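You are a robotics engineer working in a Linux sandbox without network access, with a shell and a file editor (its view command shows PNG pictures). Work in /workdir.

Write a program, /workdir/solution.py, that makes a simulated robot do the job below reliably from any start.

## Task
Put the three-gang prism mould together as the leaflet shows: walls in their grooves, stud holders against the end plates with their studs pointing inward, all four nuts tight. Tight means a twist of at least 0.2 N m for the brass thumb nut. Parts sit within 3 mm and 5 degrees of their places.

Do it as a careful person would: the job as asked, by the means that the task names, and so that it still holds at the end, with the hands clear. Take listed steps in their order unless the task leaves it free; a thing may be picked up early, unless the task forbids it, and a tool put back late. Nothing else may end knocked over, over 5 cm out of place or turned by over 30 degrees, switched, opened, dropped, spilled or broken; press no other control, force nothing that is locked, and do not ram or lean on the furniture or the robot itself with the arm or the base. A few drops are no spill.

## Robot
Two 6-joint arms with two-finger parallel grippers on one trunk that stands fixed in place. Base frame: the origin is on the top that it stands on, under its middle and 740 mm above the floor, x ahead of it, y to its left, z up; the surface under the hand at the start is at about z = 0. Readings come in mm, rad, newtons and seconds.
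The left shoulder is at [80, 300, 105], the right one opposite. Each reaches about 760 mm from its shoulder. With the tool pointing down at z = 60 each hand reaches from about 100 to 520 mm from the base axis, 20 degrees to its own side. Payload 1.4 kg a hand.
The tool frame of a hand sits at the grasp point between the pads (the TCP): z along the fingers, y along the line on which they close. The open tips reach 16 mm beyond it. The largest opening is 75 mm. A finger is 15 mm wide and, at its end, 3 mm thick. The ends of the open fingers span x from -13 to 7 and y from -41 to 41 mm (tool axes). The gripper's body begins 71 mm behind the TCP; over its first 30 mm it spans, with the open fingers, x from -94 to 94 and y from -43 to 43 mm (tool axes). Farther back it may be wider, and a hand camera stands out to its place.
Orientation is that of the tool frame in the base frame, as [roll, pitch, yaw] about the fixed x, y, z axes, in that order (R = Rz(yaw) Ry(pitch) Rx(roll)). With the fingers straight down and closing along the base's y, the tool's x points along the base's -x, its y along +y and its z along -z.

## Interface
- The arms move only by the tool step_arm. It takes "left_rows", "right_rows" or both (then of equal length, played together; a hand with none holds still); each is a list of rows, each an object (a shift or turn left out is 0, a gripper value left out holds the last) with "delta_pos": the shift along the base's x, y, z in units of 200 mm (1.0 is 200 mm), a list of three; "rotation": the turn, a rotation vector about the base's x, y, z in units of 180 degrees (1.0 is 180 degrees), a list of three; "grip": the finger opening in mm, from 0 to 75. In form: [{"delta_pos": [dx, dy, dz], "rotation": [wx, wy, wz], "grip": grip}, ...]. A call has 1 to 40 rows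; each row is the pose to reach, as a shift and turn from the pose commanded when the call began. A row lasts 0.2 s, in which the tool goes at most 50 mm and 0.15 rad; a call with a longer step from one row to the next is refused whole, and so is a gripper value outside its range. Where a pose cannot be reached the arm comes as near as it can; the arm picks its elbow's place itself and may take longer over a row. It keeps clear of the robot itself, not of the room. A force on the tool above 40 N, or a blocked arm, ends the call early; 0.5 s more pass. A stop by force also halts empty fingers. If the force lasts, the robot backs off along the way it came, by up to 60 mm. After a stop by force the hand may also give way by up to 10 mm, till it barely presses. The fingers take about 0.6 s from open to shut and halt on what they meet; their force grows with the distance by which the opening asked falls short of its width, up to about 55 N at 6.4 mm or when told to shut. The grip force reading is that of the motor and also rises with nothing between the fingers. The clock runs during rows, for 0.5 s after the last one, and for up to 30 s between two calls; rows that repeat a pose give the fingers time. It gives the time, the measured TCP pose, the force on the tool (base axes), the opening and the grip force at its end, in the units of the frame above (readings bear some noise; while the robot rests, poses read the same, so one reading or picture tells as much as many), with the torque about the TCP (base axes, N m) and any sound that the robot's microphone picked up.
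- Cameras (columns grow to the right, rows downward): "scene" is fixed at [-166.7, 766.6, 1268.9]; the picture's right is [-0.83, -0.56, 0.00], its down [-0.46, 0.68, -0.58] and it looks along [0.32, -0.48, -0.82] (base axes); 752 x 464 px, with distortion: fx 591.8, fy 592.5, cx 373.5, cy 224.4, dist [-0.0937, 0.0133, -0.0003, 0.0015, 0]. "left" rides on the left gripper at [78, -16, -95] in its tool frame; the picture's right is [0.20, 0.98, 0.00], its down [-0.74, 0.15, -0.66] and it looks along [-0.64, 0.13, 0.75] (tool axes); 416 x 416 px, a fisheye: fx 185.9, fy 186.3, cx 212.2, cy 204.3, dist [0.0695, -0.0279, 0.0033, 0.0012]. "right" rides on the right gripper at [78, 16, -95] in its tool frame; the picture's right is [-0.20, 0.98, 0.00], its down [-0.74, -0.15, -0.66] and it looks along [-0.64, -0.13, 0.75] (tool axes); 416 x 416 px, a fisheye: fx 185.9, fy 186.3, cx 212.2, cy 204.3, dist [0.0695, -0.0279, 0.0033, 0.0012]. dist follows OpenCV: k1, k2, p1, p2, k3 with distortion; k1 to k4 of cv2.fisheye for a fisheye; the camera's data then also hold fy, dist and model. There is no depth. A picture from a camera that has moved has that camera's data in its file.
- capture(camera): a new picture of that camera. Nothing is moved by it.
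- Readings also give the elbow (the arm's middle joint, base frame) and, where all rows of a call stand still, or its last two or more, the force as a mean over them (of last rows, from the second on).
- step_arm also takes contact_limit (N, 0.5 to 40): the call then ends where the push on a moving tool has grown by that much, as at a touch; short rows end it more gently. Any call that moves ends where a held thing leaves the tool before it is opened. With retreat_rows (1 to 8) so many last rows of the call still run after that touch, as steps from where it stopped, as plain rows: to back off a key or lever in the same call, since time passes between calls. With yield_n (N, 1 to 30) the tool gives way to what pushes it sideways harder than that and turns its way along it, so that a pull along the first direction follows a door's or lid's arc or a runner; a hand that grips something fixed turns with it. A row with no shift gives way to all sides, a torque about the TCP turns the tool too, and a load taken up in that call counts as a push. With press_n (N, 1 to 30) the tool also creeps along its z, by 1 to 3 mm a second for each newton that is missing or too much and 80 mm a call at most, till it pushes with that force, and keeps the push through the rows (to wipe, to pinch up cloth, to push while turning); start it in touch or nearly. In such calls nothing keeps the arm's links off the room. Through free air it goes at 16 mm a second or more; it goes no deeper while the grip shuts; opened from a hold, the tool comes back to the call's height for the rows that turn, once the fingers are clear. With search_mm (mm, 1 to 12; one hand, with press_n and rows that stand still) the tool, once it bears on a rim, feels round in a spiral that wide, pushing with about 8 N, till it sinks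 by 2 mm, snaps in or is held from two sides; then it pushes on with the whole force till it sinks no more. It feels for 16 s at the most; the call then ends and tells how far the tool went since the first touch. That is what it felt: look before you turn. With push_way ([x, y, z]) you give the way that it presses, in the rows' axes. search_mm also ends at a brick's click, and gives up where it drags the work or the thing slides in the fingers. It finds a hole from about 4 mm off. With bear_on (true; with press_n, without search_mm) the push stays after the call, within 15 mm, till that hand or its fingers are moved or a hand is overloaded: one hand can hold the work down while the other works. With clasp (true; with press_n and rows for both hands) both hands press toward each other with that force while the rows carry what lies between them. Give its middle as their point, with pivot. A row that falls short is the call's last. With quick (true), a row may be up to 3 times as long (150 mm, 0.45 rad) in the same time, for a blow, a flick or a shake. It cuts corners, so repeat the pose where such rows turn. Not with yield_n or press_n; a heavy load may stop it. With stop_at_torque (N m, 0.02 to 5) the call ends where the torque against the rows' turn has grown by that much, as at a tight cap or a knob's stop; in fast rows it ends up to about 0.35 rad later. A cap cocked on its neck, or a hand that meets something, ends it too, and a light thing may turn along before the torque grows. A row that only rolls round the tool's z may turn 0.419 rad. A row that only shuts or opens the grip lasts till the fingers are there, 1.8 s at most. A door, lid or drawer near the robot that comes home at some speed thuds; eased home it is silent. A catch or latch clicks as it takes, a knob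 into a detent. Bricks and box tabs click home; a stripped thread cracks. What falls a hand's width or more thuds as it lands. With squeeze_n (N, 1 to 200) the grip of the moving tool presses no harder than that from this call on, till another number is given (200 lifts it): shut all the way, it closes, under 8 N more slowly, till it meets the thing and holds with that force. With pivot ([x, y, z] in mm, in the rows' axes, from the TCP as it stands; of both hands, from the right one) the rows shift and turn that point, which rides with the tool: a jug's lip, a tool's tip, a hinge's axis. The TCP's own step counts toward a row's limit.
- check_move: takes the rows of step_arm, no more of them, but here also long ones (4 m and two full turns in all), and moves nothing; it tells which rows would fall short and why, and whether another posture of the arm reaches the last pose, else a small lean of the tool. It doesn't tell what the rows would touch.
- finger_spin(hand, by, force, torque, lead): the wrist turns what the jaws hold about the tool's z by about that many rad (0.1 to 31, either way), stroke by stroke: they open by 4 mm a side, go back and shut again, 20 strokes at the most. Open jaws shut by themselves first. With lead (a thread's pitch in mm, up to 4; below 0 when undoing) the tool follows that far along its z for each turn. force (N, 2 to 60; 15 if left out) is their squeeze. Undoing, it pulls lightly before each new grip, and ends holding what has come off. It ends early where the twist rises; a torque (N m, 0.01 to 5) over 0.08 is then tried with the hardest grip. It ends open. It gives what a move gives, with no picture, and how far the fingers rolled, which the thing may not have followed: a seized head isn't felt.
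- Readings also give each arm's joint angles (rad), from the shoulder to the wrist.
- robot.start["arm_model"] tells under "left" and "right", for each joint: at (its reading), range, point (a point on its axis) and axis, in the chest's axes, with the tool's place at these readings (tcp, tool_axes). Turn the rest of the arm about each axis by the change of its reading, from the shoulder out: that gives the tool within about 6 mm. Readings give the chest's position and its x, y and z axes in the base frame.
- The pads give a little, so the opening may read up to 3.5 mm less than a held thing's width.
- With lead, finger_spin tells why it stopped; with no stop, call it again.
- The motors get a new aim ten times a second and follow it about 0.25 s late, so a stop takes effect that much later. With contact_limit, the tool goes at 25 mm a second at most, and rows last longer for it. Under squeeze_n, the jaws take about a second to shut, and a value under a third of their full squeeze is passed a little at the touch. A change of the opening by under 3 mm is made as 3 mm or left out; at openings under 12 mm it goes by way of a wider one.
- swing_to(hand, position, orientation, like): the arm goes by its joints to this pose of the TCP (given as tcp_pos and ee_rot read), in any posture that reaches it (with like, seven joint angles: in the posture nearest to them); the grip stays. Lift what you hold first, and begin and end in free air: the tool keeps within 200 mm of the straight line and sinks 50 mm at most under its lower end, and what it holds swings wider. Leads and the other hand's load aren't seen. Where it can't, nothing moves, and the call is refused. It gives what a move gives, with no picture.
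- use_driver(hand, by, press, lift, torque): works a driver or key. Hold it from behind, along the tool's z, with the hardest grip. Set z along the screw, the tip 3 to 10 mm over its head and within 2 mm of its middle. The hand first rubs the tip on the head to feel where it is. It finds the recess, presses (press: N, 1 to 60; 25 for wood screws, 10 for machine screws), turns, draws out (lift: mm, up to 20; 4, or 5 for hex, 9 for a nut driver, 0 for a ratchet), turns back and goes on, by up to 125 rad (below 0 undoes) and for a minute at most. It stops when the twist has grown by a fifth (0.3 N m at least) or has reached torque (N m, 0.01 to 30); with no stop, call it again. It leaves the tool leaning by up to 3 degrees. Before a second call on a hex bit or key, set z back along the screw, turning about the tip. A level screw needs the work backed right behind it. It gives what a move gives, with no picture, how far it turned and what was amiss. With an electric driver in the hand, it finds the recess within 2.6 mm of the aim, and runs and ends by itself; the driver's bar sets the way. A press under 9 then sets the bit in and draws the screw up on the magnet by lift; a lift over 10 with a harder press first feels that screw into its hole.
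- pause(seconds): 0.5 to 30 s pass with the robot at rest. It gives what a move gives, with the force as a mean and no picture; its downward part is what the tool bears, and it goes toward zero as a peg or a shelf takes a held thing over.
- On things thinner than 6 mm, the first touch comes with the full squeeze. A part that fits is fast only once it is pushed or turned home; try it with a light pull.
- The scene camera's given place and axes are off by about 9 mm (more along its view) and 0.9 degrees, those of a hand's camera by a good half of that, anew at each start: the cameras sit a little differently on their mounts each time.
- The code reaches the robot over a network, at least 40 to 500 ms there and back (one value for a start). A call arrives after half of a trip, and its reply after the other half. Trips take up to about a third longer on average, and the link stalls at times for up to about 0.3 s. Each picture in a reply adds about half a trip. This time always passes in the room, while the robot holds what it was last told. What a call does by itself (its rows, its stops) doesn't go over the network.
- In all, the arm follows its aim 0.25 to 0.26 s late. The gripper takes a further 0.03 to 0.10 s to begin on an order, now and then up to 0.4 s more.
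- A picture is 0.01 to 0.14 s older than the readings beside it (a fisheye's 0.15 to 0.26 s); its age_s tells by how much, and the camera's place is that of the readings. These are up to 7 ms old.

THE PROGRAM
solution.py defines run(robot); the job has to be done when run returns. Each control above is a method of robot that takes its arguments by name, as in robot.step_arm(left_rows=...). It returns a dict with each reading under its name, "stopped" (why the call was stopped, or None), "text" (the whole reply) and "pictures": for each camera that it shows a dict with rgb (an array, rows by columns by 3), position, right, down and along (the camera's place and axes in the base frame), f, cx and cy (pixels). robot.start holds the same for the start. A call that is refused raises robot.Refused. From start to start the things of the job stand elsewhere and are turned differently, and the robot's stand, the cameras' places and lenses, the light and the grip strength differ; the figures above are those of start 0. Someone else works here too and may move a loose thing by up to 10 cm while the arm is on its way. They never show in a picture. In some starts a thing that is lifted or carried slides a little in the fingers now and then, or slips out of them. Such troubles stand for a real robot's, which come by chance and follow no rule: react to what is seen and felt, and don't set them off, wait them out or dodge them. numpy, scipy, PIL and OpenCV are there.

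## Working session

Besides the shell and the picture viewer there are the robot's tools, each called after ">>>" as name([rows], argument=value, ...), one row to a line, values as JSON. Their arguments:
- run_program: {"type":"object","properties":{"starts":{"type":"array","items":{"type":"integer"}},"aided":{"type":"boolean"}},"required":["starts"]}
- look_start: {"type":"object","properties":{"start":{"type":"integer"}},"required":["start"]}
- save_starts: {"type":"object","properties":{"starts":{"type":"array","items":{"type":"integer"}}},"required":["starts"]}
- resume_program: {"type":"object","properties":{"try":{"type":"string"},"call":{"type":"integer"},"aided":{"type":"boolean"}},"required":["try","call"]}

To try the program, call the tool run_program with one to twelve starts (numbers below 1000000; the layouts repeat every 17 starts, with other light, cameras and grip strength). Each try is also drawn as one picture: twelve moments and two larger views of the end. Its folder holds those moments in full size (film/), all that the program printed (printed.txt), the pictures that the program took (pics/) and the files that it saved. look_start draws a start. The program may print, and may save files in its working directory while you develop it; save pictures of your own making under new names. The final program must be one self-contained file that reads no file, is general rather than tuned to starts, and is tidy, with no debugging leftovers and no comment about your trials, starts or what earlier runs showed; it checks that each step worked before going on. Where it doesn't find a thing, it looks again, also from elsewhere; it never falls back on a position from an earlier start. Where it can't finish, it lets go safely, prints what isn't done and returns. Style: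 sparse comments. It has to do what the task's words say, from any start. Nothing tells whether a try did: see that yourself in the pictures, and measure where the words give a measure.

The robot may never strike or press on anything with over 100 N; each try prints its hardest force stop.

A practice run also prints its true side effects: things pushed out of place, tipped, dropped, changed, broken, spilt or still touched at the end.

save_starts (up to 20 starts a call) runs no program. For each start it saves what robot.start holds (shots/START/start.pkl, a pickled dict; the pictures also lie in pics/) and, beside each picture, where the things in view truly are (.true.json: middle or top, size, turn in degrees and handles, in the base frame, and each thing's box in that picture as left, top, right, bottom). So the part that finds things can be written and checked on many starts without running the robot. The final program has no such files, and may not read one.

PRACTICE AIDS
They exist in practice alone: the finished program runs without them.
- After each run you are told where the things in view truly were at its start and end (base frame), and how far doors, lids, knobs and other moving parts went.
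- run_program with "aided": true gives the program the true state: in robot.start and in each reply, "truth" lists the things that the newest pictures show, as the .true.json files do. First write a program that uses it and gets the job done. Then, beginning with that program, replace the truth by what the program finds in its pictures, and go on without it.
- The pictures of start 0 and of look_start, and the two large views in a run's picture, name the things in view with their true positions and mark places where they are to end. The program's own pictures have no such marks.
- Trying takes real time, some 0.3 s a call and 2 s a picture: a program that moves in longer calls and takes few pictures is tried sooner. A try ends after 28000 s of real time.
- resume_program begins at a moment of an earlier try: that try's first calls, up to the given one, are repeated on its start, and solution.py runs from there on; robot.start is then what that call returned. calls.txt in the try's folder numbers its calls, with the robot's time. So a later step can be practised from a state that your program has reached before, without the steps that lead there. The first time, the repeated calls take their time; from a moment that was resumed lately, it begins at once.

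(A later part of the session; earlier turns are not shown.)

```bash
cd /workdir; cat src/g_handle.py
```

```text
# ---------------------------------------------------------------- taking hold and letting go

def way_out(kind, pose, tool, clear=0):
    """The shift that takes the fingertips well over a part, or back from one that stands on end."""
    if on_end(kind, pose):
        return -BACK * tool[:3, 2]
    tips = apply(tool, [(x, 0, z) for x, _, z in FINGER_OUTLINE])[:, 2].min()
    return Z * (apply(pose, corners_of(kind))[:, 2].max() - tips + 11 + clear)


def gripped(kind, held):
    """The pose near this one in which the part lies square between the pads."""
    middle, R = apply(held, middle_of(kind)), held[:3, :3]
    face = R[:, np.argmax(np.abs(R[1]))]
    face = unit(Y - R[:, 2] * R[1, 2]) if kind == "nut" else face * np.sign(face[1])
    return frame(middle * (1, 0, 1), rot(np.cross(face, Y)) @ R) @ frame(-middle_of(kind))


class Handler(Survey):
    def reach(self, arm, T, speed=80.0, tries=3, within=0.8):
        """Brings the tool straight to a nearby pose, making up for friction."""
        goal = arm.posture(T)
        lever = np.linalg.norm(arm.chain.jacobian(goal)[:3], axis=0) + 90
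        for _ in range(tries):
            miss = goal - arm.q
            way, drag = np.sign(miss), arm.drag(goal)
            off = np.abs(miss) * lever > within / 2
            if np.abs(miss * lever).max() < within:
                break
            if np.abs(miss * lever).max() > 12:
                path = arm.solve(np.array([blend(arm.pose(), T, t) for t in (0.25, 0.5, 0.75, 1)]))[0]
                arm.glide(arm.aim_for(path) + 0.9 * drag * way * off, speed, rest=1)
            else:
                lag = (arm.aim - arm.aim_for(arm.q)) * way
                arm.play([arm.aim + off * (miss + way * np.where(lag > 0.6 * drag, 0, 0.9 * drag - lag))] * 2)
        log("  reach", gap(arm.pose(), T) / (1, 1, 1, DEG, DEG, DEG))  # dbg

    def lift(self, arm, rise, speed=80.0):
        self.reach(arm, arm.pose(self.raised(arm, arm.q, arm.pose()[2, 3] + rise)), speed, tries=1)

    def sunk(self, part):
        """Whether a loose part lies between the walls of the mould, which hide it from a hand that is over it."""
        middle = apply(inv(self.base.pose) @ part.pose, middle_of(part.kind))
        loose = part.kind in ("holder", "nut") and part.seat is None and all(part is not arm.part for arm in self.arms)
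        return loose and bool((np.abs(middle) < (STUD_X, GROOVES[-1], PLATE + HEIGHT)).all())

    def sight(self, arm, part, view, last, spread):
        """A resting part's pose as this arm sees it."""
        if self.sunk(part):
            on_plate = inv(self.base.pose) @ part.pose
            return self.sight_mould(arm, view, last @ inv(on_plate)) @ on_plate
        for widen in (1, 3):
            fit = Fit([view], [(part.shape, last)], widen * spread, apply(last, middle_of(part.kind)), self.scenery(part), seek=4)
            show("sight " + part.kind, view, fit)  # dbg
            log("sight", part.kind, fit.nudge[:3], fit.nudge[3:] / DEG, fit.support, fit.seen)  # dbg
            if fit.support > 0.6 and fit.seen > 15 and abs((fit.moved(last) - part.pose)[2, 3]) < 12:
                return fit.moved(last)
        self.lose(part)
        raise Trouble("the %s is not where it was" % KINDS[part.kind].name)

    def take_hold(self, arm, part, grasp, width, spare=8):
        """Closes the fingers on a part and gives its pose in the tool's frame, unless a close look at it calls for another plan."""
        planned, least, sunk = part.pose, width + spare, self.sunk(part)
        over = way_out(part.kind, planned, planned @ grasp, 20 * sunk)
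        room = lambda: room_for(hand_balls(arm.name, least), (part.pose @ grasp)[None], self.obstacles(part), False)[0]
        arm.grip(min(least + 2 * np.clip(room() - 3, 0, 8), 75))
        self.travel(arm, arm.hover(shifted(planned @ grasp, over), 12))
        view = self.look(arm)
        if not sunk and not self.review(view, apply(planned, middle_of(part.kind)), part):
            return None
        if room() < 0.5 or arm.solve(part.pose @ grasp)[1] < 0.02:
            return None
        if arm.opening > least + 3 + 2 * max(room() - 3, 0):
            arm.grip(least + 2 * max(room() - 3, 0))
        lean = np.r_[0, 0, 0, part.pose[:3, 0] * 3 * DEG * (part.kind == "holder")]
        seen = self.sight(arm, part, view, part.pose, joined(prior((3, 3, 3.5), (0.6, 0.6, 2)), lean[:, None]))
        self.reach(arm, shifted(seen @ grasp, over), tries=1)
        seen = self.sight(arm, part, self.look(arm), seen, prior(2, (0.4, 0.4, 1)))
        for _ in range(2):
            self.reach(arm, seen @ grasp, within=1.5)
            seen = self.sight(arm, part, self.look(arm), seen, prior(1.8, (0.4, 0.4, 0.8)))
            log("before closing", gap(arm.pose(), seen @ grasp)[:3])  # dbg
            short = np.linalg.norm(gap(arm.pose(), seen @ grasp)[:3])
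            if short < 3:
                break
        if short > 12:
            arm.keep_out.append((np.array([[(-12, -40, -12), (12, 40, 12)]], float), seen @ grasp))
            raise Trouble("the %s hand does not get to the %s" % (arm.name, KINDS[part.kind].name))
        held = inv(arm.pose()) @ seen
        arm.grip(0)
        log("closed", arm.width, arm.reply[arm.name + "_grasp_force"])  # dbg
        if not -3 < arm.width - width < 1.5 + (spare - 8) / 4:
            arm.grip(max(arm.width, width) + 8)
            self.lose(part)
            raise Trouble("the fingers missed the %s" % KINDS[part.kind].name)
        part.handled = True
        return held

    def pick(self, arm, part, grasp, width):
        held = self.take_hold(arm, part, grasp, width)
        if held is not None:
            rise = 48 if self.sunk(part) else 25
            arm.take(part, gripped(part.kind, held))
            self.lift(arm, rise, 50)
            self.sight_held(arm, self.look(arm))

    def tow(self, arm, part, tool, spare, grasp, goal):
        """Grips a part from this pose of the tool, which may swing it round, and drags it over the table to the goal."""
        width = KINDS[part.kind].widths[0]
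        if self.take_hold(arm, part, inv(part.pose) @ tool, width, spare) is not None:
            start, end = arm.pose(), shifted(goal @ grasp, 3 * Z)
            part.pose = goal
            arm.follow([blend(start, end, t) for t in np.linspace(0, 1, 20)], 50)
            self.reach(arm, goal @ grasp, tries=2)
            log("TOWED", gap(arm.pose(), goal @ grasp) / (1, 1, 1, DEG, DEG, DEG), arm.force, arm.width)  # dbg
            arm.grip(width + 14)
            self.lift(arm, way_out(part.kind, goal, arm.pose(), 5)[2])

    def sight_held(self, arm, view):
        """Finds how the part lies in the fingers, in which it may have slid."""
        part, tool = arm.part, arm.pose()
        if arm.width < 3:
            raise Trouble("the %s has left the fingers" % KINDS[part.kind].name)
        R, start = np.kron(np.eye(2), tool[:3, :3]), tool @ arm.taken
        others = [(p.shape, p.pose) for p in self.mould() if p is not self.base]
        fit = Fit([view], [(part.shape, start)], R @ prior((2, 1, 2), (0.6, 1, 0.6)), tool[:3, 3], others)
        if fit.support < 0.75:
            wide = Fit([view], [(part.shape, start)], R @ prior((6, 1, 6), (0.6, 7, 0.6)), tool[:3, 3], others, seek=6)
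            log("held wide", (R.T @ wide.nudge) / (1, 1, 1, DEG, DEG, DEG), wide.support, wide.merit, fit.merit)  # dbg
            if wide.merit > fit.merit + 0.1 and wide.support > 0.6:
                fit = wide
                arm.take(part, inv(tool) @ wide.moved(start))
        log("held", (R.T @ fit.nudge) / (1, 1, 1, DEG, DEG, DEG), fit.support, fit.seen, "at", arm.held[:3, 3])  # dbg
        show("held " + part.kind, view, fit)  # dbg
        if fit.support > 0.45:
            arm.held = inv(tool) @ fit.moved(start)
        part.pose = tool @ arm.held
        return fit.support > 0.45

    def sight_mould(self, arm, view, last=None, slack=1.0, without=None, proof=0.8):
        """The base plate's pose as this arm sees it; the mould is noted anew if it has been moved."""
        tool, start = arm.pose(), self.base.pose if last is None else last
        mould = [p for p in self.mould() if p is not without]
        others = self.scenery(*mould)

        def fitted(base, spread, seek):
            fit = Fit([view], [(p.shape, base @ inv(self.base.pose) @ p.pose) for p in mould], spread, tool[:3, 3], others, seek=seek)
            log("mould", fit.nudge[:3], fit.nudge[3:] / DEG, fit.support, fit.seen)  # dbg
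            show("mould", view, fit)  # dbg
            return fit.support * (fit.seen > 30), fit.moved(base)

        moved = lambda T: np.linalg.norm(gap(self.base.pose, T)[:2]) > 11 or abs(gap(self.base.pose, T)[5]) > 3.5 * DEG
        loose = lambda base: joined(2 * ARM_SLACK, about(prior((8, 8, 0), (0, 0, 3)), base[:3, 3], tool[:3, 3]))
        support, seen = fitted(start, slack * ARM_SLACK, 3)
        if support < 0.6:
            support, seen = max((support, seen), fitted(start, loose(start), 8), key=lambda entry: entry[0])
        if support < 0.5 or support < proof + 0.2 and moved(seen):
            near = view.open - blot(view, view.open.copy(), start[None, :3, 3], 110)
            for _, T in Hunt(view, "base", lambda _: 0, self.rng).run(view.open if not near.any() else near, count=5000)[:4]:
                T = T @ frame(turn=Z * np.pi * (T[:3, 0] @ start[:3, 0] < 0))
                support, seen = max((support, seen), fitted(T, loose(T), 5), key=lambda entry: entry[0])
        if support < (proof if moved(seen) else 0.5):
            raise Trouble("the mould is not to be made out")
        if moved(seen):
            log("MOULD MOVED", gap(self.base.pose, seen))  # dbg
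            self.base.pose = flat_pose(seen[0, 3], seen[1, 3], 0, yaw_of(seen))
            for part in self.mould()[1:]:
                part.pose = self.base.pose @ part.seat
        return seen

    def offset(self, arm, seat, base=None, slack=1.0):
        """The base plate as the arm sees it, and how far the held part is from a seat on it."""
        view = self.look(arm)
        if not self.sight_held(arm, view) and base is None:
            raise Trouble("the %s is not to be made out in the fingers" % KINDS[arm.part.kind].name)
        if base is None:
            arm.take(arm.part, arm.held)
        base = self.sight_mould(arm, view, base, slack)
        d = gap(seat, inv(base) @ arm.pose() @ arm.held)
        log("OFFSET", d[:3], d[3:] / DEG, arm.force)  # dbg
        return base, d

    def come_over(self, arm, seat, start):
        """Carries the held part to a pose over its seat, and gives the base plate as the arm sees it there."""
        for _ in range(3):
            self.travel(arm, arm.hover(shifted(self.base.pose @ start @ inv(arm.held), -6 * Z), 6), 150)
            base, d = self.offset(arm, start)
            if np.linalg.norm(d[:2]) < 12 and np.abs(d[3:]).max() < 4 * DEG:
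                break
        tool = seat[None] @ inv(arm.held)
        if arm.solve(base @ tool)[1][0] < 0 or room_for(hand_balls(arm.name, arm.width), self.base.pose @ tool, self.obstacles(arm.part))[0] < -1.5:
            raise Blocked("the %s cannot be set in as it is held" % KINDS[arm.part.kind].name)
        return base

    def line_up(self, arm, seat, height):
        """Brings the held part just over the mouth of its seat, each time from the same side of every joint's friction."""
        base = self.come_over(arm, seat, shifted(seat, Z * (height + 18)))
        J = arm.chain.jacobian(arm.q)
        side = np.array([1, np.sign(J[2, 1]), np.sign(J[2, 2]), -np.sign(J[2, 2]) * np.sign(J[3:, 2] @ J[3:, 3]),
                         -np.sign(J[:2, 0] @ J[:2, 4]), -np.sign(J[5, 0] * J[5, 5])])
        lag = -side * arm.drag(arm.q)
        for attempt in range(5):
            goal = arm.posture(base @ shifted(seat, Z * (height + (3.5 if attempt else 10))) @ inv(arm.held))
            stroke = side * (2 * arm.drag(goal) + 0.013)
            arm.play([arm.aim_for(goal) + lag + stroke * t for t in (1, 1, 0.6, 0.3, 0.1, 0, 0)])
            base, d = self.offset(arm, seat, base, 0.5)
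            if d[2] > height + 1.5 or not attempt:
                lag = np.clip(arm.aim - arm.aim_for(arm.q), -0.08, 0.08)
            if np.linalg.norm(d[:2]) + 80 * abs(d[5]) * (arm.part.kind != "nut") < 1.2 and d[2] < height + 7 and np.abs(d[3:5]).max() < 0.012:
                break
        return base, d

    def dip(self, arm, seat):
        """Dips the held holder edgewise into its bay and turns it square, which centres it between the walls."""
        stage = lambda angle, z: seat @ frame((0, 9 * abs(angle), z), Z * angle)
        angles = np.array([55, -55, 45, -45, 35, -35]) * DEG
        tools = np.array([self.base.pose @ stage(angle, 30) for angle in angles]) @ inv(arm.held)
        costs = hold_costs(arm, tools, self.obstacles(arm.part), 30, arm.width) - 5 * np.abs(angles)
        if costs.min() == np.inf:
            raise Blocked("there is no room to turn a stud holder over its bay")
        angle = angles[np.argmin(costs)]
        base = self.come_over(arm, seat, stage(angle, HEIGHT + 18))
        for _ in range(3):
            self.reach(arm, base @ stage(angle, HEIGHT + 5) @ inv(arm.held), tries=2)
            base, d = self.offset(arm, stage(angle, HEIGHT + 5), base, 0.5)
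            if np.linalg.norm(d[:2]) < 2.5:
                break
        self.reach(arm, base @ stage(angle, HEIGHT - 11) @ inv(arm.held), 40, tries=2)
        arm.follow([base @ stage(a, HEIGHT - 11) @ inv(arm.held) for a in np.linspace(angle, 0, 8)], 100)
        log("DIP", angle / DEG, gap(seat, inv(base) @ arm.pose() @ arm.held) / (1, 1, 1, DEG, DEG, DEG), arm.force)  # dbg
        return base, np.r_[0, 0, HEIGHT - 11, 0, 0, 0]

    def wiggle(self, arm, radius=4.5, turns=3, grow=1.0):
        """Presses the held part lightly on what is under it while it goes round in a ring that grows or shrinks, and yaws to and fro."""
        t = np.r_[np.zeros(3), np.linspace(0, 1, 11 * turns), 1]
        size = np.where(t % 1 > 0, 0.75 + grow * (t - 0.5) / 2, 0)
        phase = 2 * np.pi * turns * t
        d = size[:, None] * np.c_[radius * np.cos(phase), radius * np.sin(phase), np.zeros((len(t), 3)), 0.016 * np.sin(1.4 * phase)]
        arm.press([arm.chain.inverse(nudged(arm.chain.forward(arm.aim), row))[0] for row in d], 1.5)

    def insert(self, arm, seat):
        """Lowers the held part all the way into a seat; gives the base plate as the arm sees it, and the part's offset."""
        K, holder = KINDS[arm.part.kind], arm.part.kind == "holder"
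        for _ in range(4):
            base, d = self.dip(arm, seat) if holder else self.line_up(arm, seat, K.depth)
            for _ in range(4):
                self.wiggle(arm, grow=-1.5 if holder else 1)
                before, (base, d) = min(d[2], K.depth), self.offset(arm, seat, base)
                log("RESULT", arm.part.kind, d[:3], d[3:] / DEG)  # dbg
                stalled, lean = d[2] > before - 2, np.abs(d[3:5]).max() / (2 if holder else 1)
                astray = np.linalg.norm(d[:2]) > (12 if holder else 4.5)
                if d[2] < (5.5 if stalled else 2.5) and lean < 2.5 * DEG and not astray:
                    return base, d
                if stalled or astray or lean > 3.5 * DEG:
                    break
                self.reach(arm, base @ shifted(seat, Z * (d[2] + 2)) @ inv(arm.held), tries=1)
            self.lift(arm, K.depth + 18 - d[2], 50)
        raise Trouble("the %s does not go in" % K.name)

    def let_go(self, arm, pose, seat=None, spare=10, clear=5):
        part, held, away = arm.part, arm.held, way_out(arm.part.kind, arm.pose() @ arm.held, arm.pose(), clear)
        part.pose, part.seat = pose, seat
        arm.take(None, None)
        if on_end(part.kind, pose):
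            log("on end", gap(pose, arm.pose() @ held) / (1, 1, 1, DEG, DEG, DEG))  # dbg
            self.reach(arm, shifted(pose, Z * (arm.pose() @ held - pose)[2, 3]) @ inv(held), tries=2)
            arm.grip(np.minimum(arm.width + np.array([-3, 0, 3, 10, 30]), 75))
            self.reach(arm, shifted(arm.pose(), away), 40, tries=1)
        else:
            arm.grip(arm.width + spare)
            self.lift(arm, away[2])

    def set_down(self, arm, pose):
        """Stands the held part at a place, unless a look shows that this is not free."""
        part = arm.part
        self.travel(arm, arm.hover(shifted(pose, 15 * Z) @ inv(arm.held), 7), 150)
        view = self.look(arm)
        self.sight_held(arm, view)
        if not self.review(view, pose[:3, 3]) or room_for(part_balls(part.kind, 0), shifted(pose, Z)[None], self.obstacles(part), False)[0] < 0.5:
            raise Blocked("the place for the %s is not free" % KINDS[part.kind].name)
        self.reach(arm, shifted(pose, 6 * Z) @ inv(arm.held), tries=2)
        arm.press([arm.aim] * 9, 3)
        T = arm.pose() @ arm.held
        log("set down", gap(pose, T) / (1, 1, 1, DEG, DEG, DEG))  # dbg
        self.let_go(arm, nudged(pose, gap(pose, T) * (1, 1, 0, 0, 0, 1)))

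    # ------------------------------------------------------------ choosing arms and grasps

    def hold_table(self, part, pose, lift, spare, strain=5):
        """The twins of a pose of the part, and for each arm, twin and grasp what it costs to hold the part so."""
        K, poses = KINDS[part.kind], twins(part.kind, pose)
        tools, tall = poses[:, None] @ K.grasps, on_end(part.kind, pose)
        return poses, np.array([hold_costs(arm, tools, self.obstacles(part), lift, K.widths + spare, strain, tall) for arm in self.arms])

    def holds(self, part, pose, lift, spare):
        """For each arm and grasp, the least cost of holding the part at this pose, varied after setbacks, and the twin that goes with it."""
        poses, costs = self.hold_table(part, pose, lift, spare)
        whim = self.setbacks * (self.rng.random() + self.rng.random((2, 1)) + self.rng.random(costs[:, 0].shape))
        return costs.min(1) + KINDS[part.kind].costs / 2 + whim, poses[costs.argmin(1)]

    def strokes(self, nut, pose):
        """For each arm and grasp, the longest clockwise turn of a nut at this pose, and the twin at which it starts."""
        for strain in (2.5, 0):
            poses, costs = self.hold_table(nut, pose, 20, 20, strain)
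            free, spans = (costs < 1.2) & KINDS["nut"].seating, np.zeros(costs.shape)
            run = free
            for step in range(1, 19):
                run = run & np.roll(free, step, 1)
                spans += run * 10 * DEG
            if spans.max() > 1.3:
                break
        return spans.max(1), poses[(spans - 0.01 * np.minimum(costs, 9)).argmax(1)]

    def seat_holds(self, part, seat):
        K = KINDS[part.kind]
        if part.kind == "nut":
            spans, poses = self.strokes(part, self.base.pose @ seat)
            return np.where(spans > 1, 3 / np.maximum(spans, 1), np.inf) + K.costs, poses
        costs, poses = self.holds(part, self.base.pose @ seat, K.depth + 14, 5)
        return np.where(K.seating, costs + 2 * K.costs, np.inf), poses

    def spots(self, part, rest):
        """Poses in which a part can be put down on the table or on the bare base plate."""
        poses = [flat_pose(x, y, 0, yaw * DEG) for x in range(110, 520, 30) for y in range(-480, 481, 30) for yaw in range(0, 360, 20)]
        if part.kind == "end":
            poses += [self.base.pose @ flat_pose(x, 0, PLATE, yaw * DEG) for x in (-30, 0, 30) for yaw in (70, 90, 110, 250, 270, 290)]
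        poses, feet = np.array(poses), apply(rest, part_balls(part.kind, 0)[:, :3])
        feet = np.c_[feet, np.full(len(feet), 60 * on_end(part.kind, rest))][feet[:, 2] < 1][::3]
        poses = poses[self.on_bench(apply(poses, feet[:, :3]), 50).all(1)]
        room = np.concatenate([room_for(feet, chunk, self.obstacles(part, self.base), False) for chunk in np.array_split(poses, 20)])
        off_plate = room_for(feet, poses, [(self.base.shape.boxes, self.base.pose)], False)
        return poses[(room > 20) & ((off_plate > 20) | (poses[:, 2, 3] > 0))] @ rest

    def best_spot(self, part, rest, *legs):
        """Where to put a part down so that it costs least to hold it in one way, as (cost, arm, grasp, opening), of each leg."""
        def costs(poses, obstacles):
            return [np.array([cost + hold_costs(arm, poses @ grasp, obstacles, 45, opening, tall=tall) for cost, arm, grasp, opening in leg])
                    for leg in legs]

        spots, tall = self.spots(part, rest), on_end(part.kind, rest)
        reach = sum(c.min(0) for c in costs(spots, None))
        order = np.argsort(reach)[:np.isfinite(reach).sum()]
        for chosen in (order[:400:5], order[1::len(order) // 300 + 1]) if len(order) > 1 else ():
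            tables = costs(spots[chosen], self.obstacles(part))
            total = sum(c.min(0) for c in tables) + self.setbacks * self.rng.random(len(chosen))
            best = np.argmin(total)
            if np.isfinite(total[best]):
                return total[best], spots[chosen[best]], np.argmin(tables[0][:, best])
        return np.inf, None, 0

    def relay(self, part, here, starts, rest, onward):
        """The best move of a part to a place from which it can be taken on in one of the onward ways."""
        K, here = KINDS[part.kind], np.where(off_table(part.kind, rest), here, np.inf)
        ways = [(a, g) for a in (0, 1) for g in np.argsort(here[a])[:6] if np.isfinite(here[a, g])]
        if not ways or not onward:
            return (np.inf,)
        cost, spot, first = self.best_spot(part, rest, [(here[a, g], self.arms[a], K.grasps[g], K.widths[g] + 8) for a, g in ways], onward)
        return cost + 4, part, starts[ways[first]], *ways[first], spot, False

    def plan(self, kind, seat):
        """The next move towards filling a seat: the part, the arm, the grasp's number, where it goes, and whether that is the seat."""
        K, parts = KINDS[kind], [p for p in self.parts if p.kind == kind and p.seat is None]
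        if not parts:
            return None
        there, goals = self.seat_holds(max(parts, key=self.sunk), seat)
        heres = [(part, *self.holds(part, part.pose, 45, 8)) for part in parts]
        heres = sorted([(part, here - 20 * self.sunk(part), starts) for part, here, starts in heres], key=lambda entry: entry[1].min())
        options = []
        for part, here, starts in heres:
            a, g = np.unravel_index(np.argmin(here + there), here.shape)
            options.append((here[a, g] + there[a, g], part, starts[a, g], a, g, goals[a, g], True))
        onward = [(there[a, g], self.arms[a], K.grasps[g], K.widths[g] + 8) for a in (0, 1) for g in np.argsort(there[a])[:6] if there[a, g] < np.inf]
        for part, here, starts in heres[:3]:
            if min(option[0] for option in options) > here.min() + there.min() + 4:
                options.append(self.relay(part, here, starts, np.eye(4), onward))
        for rest in LYING.get(kind, ()) if min(option[0] for option in options) == np.inf else ():
            righting = np.flatnonzero(off_table(kind, np.eye(4)) & off_table(kind, rest))
            onward = [(K.costs[g] / 4, arm, inv(rest) @ twin @ K.grasps[g], K.widths[g] + 8)
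                      for arm, twin, g in product(self.arms, twins(kind, rest), righting[np.argsort(K.costs[righting])[:6]])]
            options += [self.relay(part, here, starts, rest, onward) for part, here, starts in heres[:2]
                        if kind == "nut" or abs(part.pose[2] - rest[2]).max() > 0.3]
        best = min(options, key=lambda option: option[0])
        if best[0] == np.inf:
            return None
        _, part, part.pose, a, g, goal, final = best
        log("PLAN", kind, best[0], self.arms[a].name, part.pose[:3, 3], K.grasps[g][:3, 2], goal[:3, 3], final, np.array([o[0] for o in options]))  # dbg
        return part, self.arms[a], g, goal, final

    def tow_goal(self, arm, part, start, grasp):
        """The best pose, with its cost, for picking a part up to which it can be dragged straight once the fingers have swung it to the start."""
        K, tool, obstacles = KINDS[part.kind], start @ grasp, self.obstacles(part)
        body, hand = part_balls(part.kind, 0), hand_balls(arm.name, K.widths[0])
        body = body[body[:, 2] == 0] + (0, 0, 5, 0)
        swing = room_for(body, np.array([blend(part.pose, start, t) for t in np.linspace(0, 1, 8)]), obstacles, False)
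        rooms = lambda tools: np.array([room_for(body, tools @ inv(grasp), obstacles, False), room_for(hand, tools, obstacles, False)])
        first = rooms(tool[None])
        if swing.min() < min(swing[0] - 1, 6) or first[1, 0] < 5:
            return np.inf, None
        moves = np.c_[self.rng.uniform(-260, 260, (2500, 2)), np.zeros((2500, 3)), self.rng.normal(0, 0.5, 2500)]
        lengths = np.linalg.norm(moves[:, :2], axis=1)
        risks = lengths / 150 + np.abs(moves[:, 5]) + hold_costs(arm, np.array([nudged(tool, move) for move in moves]), None, 35, 0, 0)
        for t in np.linspace(1, 0.05, 20):
            alive, last = np.flatnonzero(risks < np.inf), t == 1
            if not len(alive):
                return np.inf, None
            tools = np.array([nudged(tool, t * move) for move in moves[alive]])
            room = rooms(tools)
            free = (room > np.minimum(first - 1 + t * lengths[alive] / 12, [[14], [20]])).all(0)
            free &= self.on_bench(apply(tools @ inv(grasp), body[:, :3]), 20 * last).all(1)
            risks[alive] += np.where(free, 3 / np.maximum(room, 1).min(0), np.inf)
            risks[alive[free]] += hold_costs(arm, tools[free], obstacles, 35 * last, K.widths[0] + 8 + 6 * last, 0)
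        goals, risks = np.array([nudged(tool, move) for move in moves])[risks < np.inf] @ inv(grasp), risks[risks < np.inf]
        some = np.flatnonzero(K.seating)[::3]
        plain = inv(start) @ twins(part.kind, start)[:, None] @ K.grasps[some]
        costs = np.min([hold_costs(other, goals[:, None, None] @ plain, None, 45, 0) + K.costs[some] / 2 for other in self.arms], (0, 2, 3))
        options = [(self.holds(part, goals[i], 45, 8)[0].min() + risks[i], goals[i]) for i in np.argsort(costs + risks)[:8]]
        log("tow goals", len(goals), np.isfinite(costs).sum(), first.T, np.sort(risks)[:3])  # dbg
        return min(options, key=lambda option: option[0], default=(np.inf, None))

    def plan_tow(self, kind):
        """A way to drag one of the parts that cannot be picked up where they lie."""
        options = []
        for part in [p for p in self.parts if p.kind == kind and kind in TOWS and p.seat is None and p.pose[2, 3] < 1 and p.pose[2, 2] > 0.99]:
            for arm, skew in product(self.arms, range(-30, 31, 10)):
                (holds, costs), spare = TOWS[kind], 9 + abs(skew)
                starts = np.array([turned(part.pose, tool[:3, 3], Z * skew * DEG) for tool in part.pose @ holds])
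                costs = costs / 8 + abs(skew) / 8 + hold_costs(arm, starts @ holds, self.obstacles(), 35, KINDS[kind].widths[0] + spare)
                costs += self.setbacks * self.rng.random(len(costs))
                options += [(costs[g], arm, part, starts[g], holds[g], spare) for g in np.argsort(costs)[:3] if costs[g] < np.inf]
        plans = []
        for cost, arm, part, start, grasp, spare in sorted(options, key=lambda option: option[0])[:14]:
            onward, goal = self.tow_goal(arm, part, start, grasp) if len(plans) < 4 else (np.inf, None)
            if onward < np.inf:
                log("PLAN TOW", kind, cost, onward, arm.name, part.pose[:3, 3], grasp[:3, 3], grasp[:3, 2], spare, goal[:2, 3], yaw_of(goal) / DEG, yaw_of(part.pose) / DEG)  # dbg
                plans.append((cost + onward, (arm, part, start @ grasp, spare, grasp, goal)))
        return min(plans, key=lambda plan: plan[0])[1] if plans else None
```

```bash
cd /workdir; python3 dev/build.py tmp/built.py; wc tmp/built.py; awk 'length>140{print FILENAME":"FNR": "length}' tmp/built.py | wc -l; awk 'length>140{print FNR": "length": "$0}' tmp/built.py; cat src/a_geometry.py | head -40
```

```text
  2573  17441 137237 tmp/built.py
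21
460: 143:         return np.minimum(found[..., 0] * (normal[..., 0] ** 2 - normal[..., 1] ** 2) + found[..., 1] * 2 * normal[..., 0] * normal[..., 1], 1)
619: 144:         self.merit = weight @ (self.hit * clearness(height[rows, best]) * (1 - self.miss ** 2 / 2)) / self.seen - 0.005 * np.sum((now + u) ** 2)
740: 159:         weight *= np.minimum(np.linalg.norm(along, axis=-1) * np.linalg.norm(P, axis=-1) / view.focal[0], 1) * np.where(face @ view.pose[2, :3] < -0.5, 0.4, 1)
742: 144:         edges = np.sum(weight * seen * view.match(blur, uv, unit(along)[..., ::-1] * (1, -1)), 1) / (np.sum(weight * (0.4 + 0.6 * seen), 1) + 1)
788: 141:         free = np.r_[1, 1, wobble[0] / 10, 1.5 / self.size, np.sign(wobble[1:]) / (self.size, np.ptp(self.corners[:, 1:], axis=0).max() / 2)]
949: 158:         """Commands these joint angles, one to a row, and one opening or one for each row; False if the arm fell short or met the torque it was to stop at."""
991: 144:         """Gives an absolute command, after a call that has moved the command by itself; if that is refused, it is tried after the next move."""
1032: 141:     body += [(80, y, -100, 28), (50, 0.7 * y, -115, 18), (20, 0.4 * y, -125, 18), (-44, 0, -110, 42), (-44, 0, -155, 42), (-44, 0, -205, 62)]
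1150: 144:              wall=Kind("wall", 0.57, 40, FLIPS, (10, *long_grasps("wall", [0], 1.5, *STANDING)), (40, *long_grasps("wall", [90], 10, *FALLEN))),
1153: 155:                          (39, *grasps(0, (20, 26), range(-36, 49, 12), (0, 4), (90, 270))), (39, *grasps(0, (20, 26), (-54, -66, -78), (-8,), (90, 270)))),
1452: 142:         """The merit of the base plate's best fit to a view whose pitch is known only roughly, its pose as seen, and its pose on the table."""
1702: 157:         if expected and self.missing(kind) and not self.overlaps(kind, pose) and self.on_bench(middle, 12) and beside > 3 and abs(pose[2, 3] - T[2, 3]) < 12:
1938: 148:         if arm.solve(base @ tool)[1][0] < 0 or room_for(hand_balls(arm.name, arm.width), self.base.pose @ tool, self.obstacles(arm.part))[0] < -1.5:
1956: 142:             if np.linalg.norm(d[:2]) + 80 * abs(d[5]) * (arm.part.kind != "nut") < 1.2 and d[2] < height + 7 and np.abs(d[3:5]).max() < 0.012:
2023: 146:         if not self.review(view, pose[:3, 3]) or room_for(part_balls(part.kind, 0), shifted(pose, Z)[None], self.obstacles(part), False)[0] < 0.5:
2039: 141:         """For each arm and grasp, the least cost of holding the part at this pose, varied after setbacks, and the twin that goes with it."""
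2080: 141:             return [np.array([cost + hold_costs(arm, poses @ grasp, obstacles, 45, opening, tall=tall) for cost, arm, grasp, opening in leg])
2115: 150:         onward = [(there[a, g], self.arms[a], K.grasps[g], K.widths[g] + 8) for a in (0, 1) for g in np.argsort(there[a])[:6] if there[a, g] < np.inf]
2132: 146:         """The best pose, with its cost, for picking a part up to which it can be dragged straight once the fingers have swung it to the start."""
2164: 143:         for part in [p for p in self.parts if p.kind == kind and kind in TOWS and p.seat is None and p.pose[2, 3] < 1 and p.pose[2, 2] > 0.99]:
2216: 141:         """Looks down on the mould: whether it has been moved, how things lie that fell into it, and which holders have left their places."""
from functools import cached_property, lru_cache
from itertools import islice, product

import cv2
import numpy as np
from scipy.spatial import ConvexHull, cKDTree
from scipy.spatial.transform import Rotation

X, Y, Z = np.eye(3)
DEG = np.pi / 180


# ---------------------------------------------------------------- geometry

def unit(v):
    return v / (np.linalg.norm(v, axis=-1, keepdims=True) + 1e-12)


def ramp(value, low, high):
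    return np.clip((value - low) / (high - low), 0, 1)


def rot(vec):
    return Rotation.from_rotvec(vec).as_matrix()


def rotvec(R):
    return Rotation.from_matrix(R).as_rotvec()


def frame(pos=(0, 0, 0), turn=(0, 0, 0)):
    """A 4x4 pose from a position and a rotation vector or matrix."""
    T = np.eye(4)
    T[:3, :3] = turn if np.ndim(turn) == 2 else rot(np.array(turn, float))
    T[:3, 3] = pos
    return T


def flat_pose(x, y, z, yaw):
    return frame((x, y, z), Z * yaw)
```

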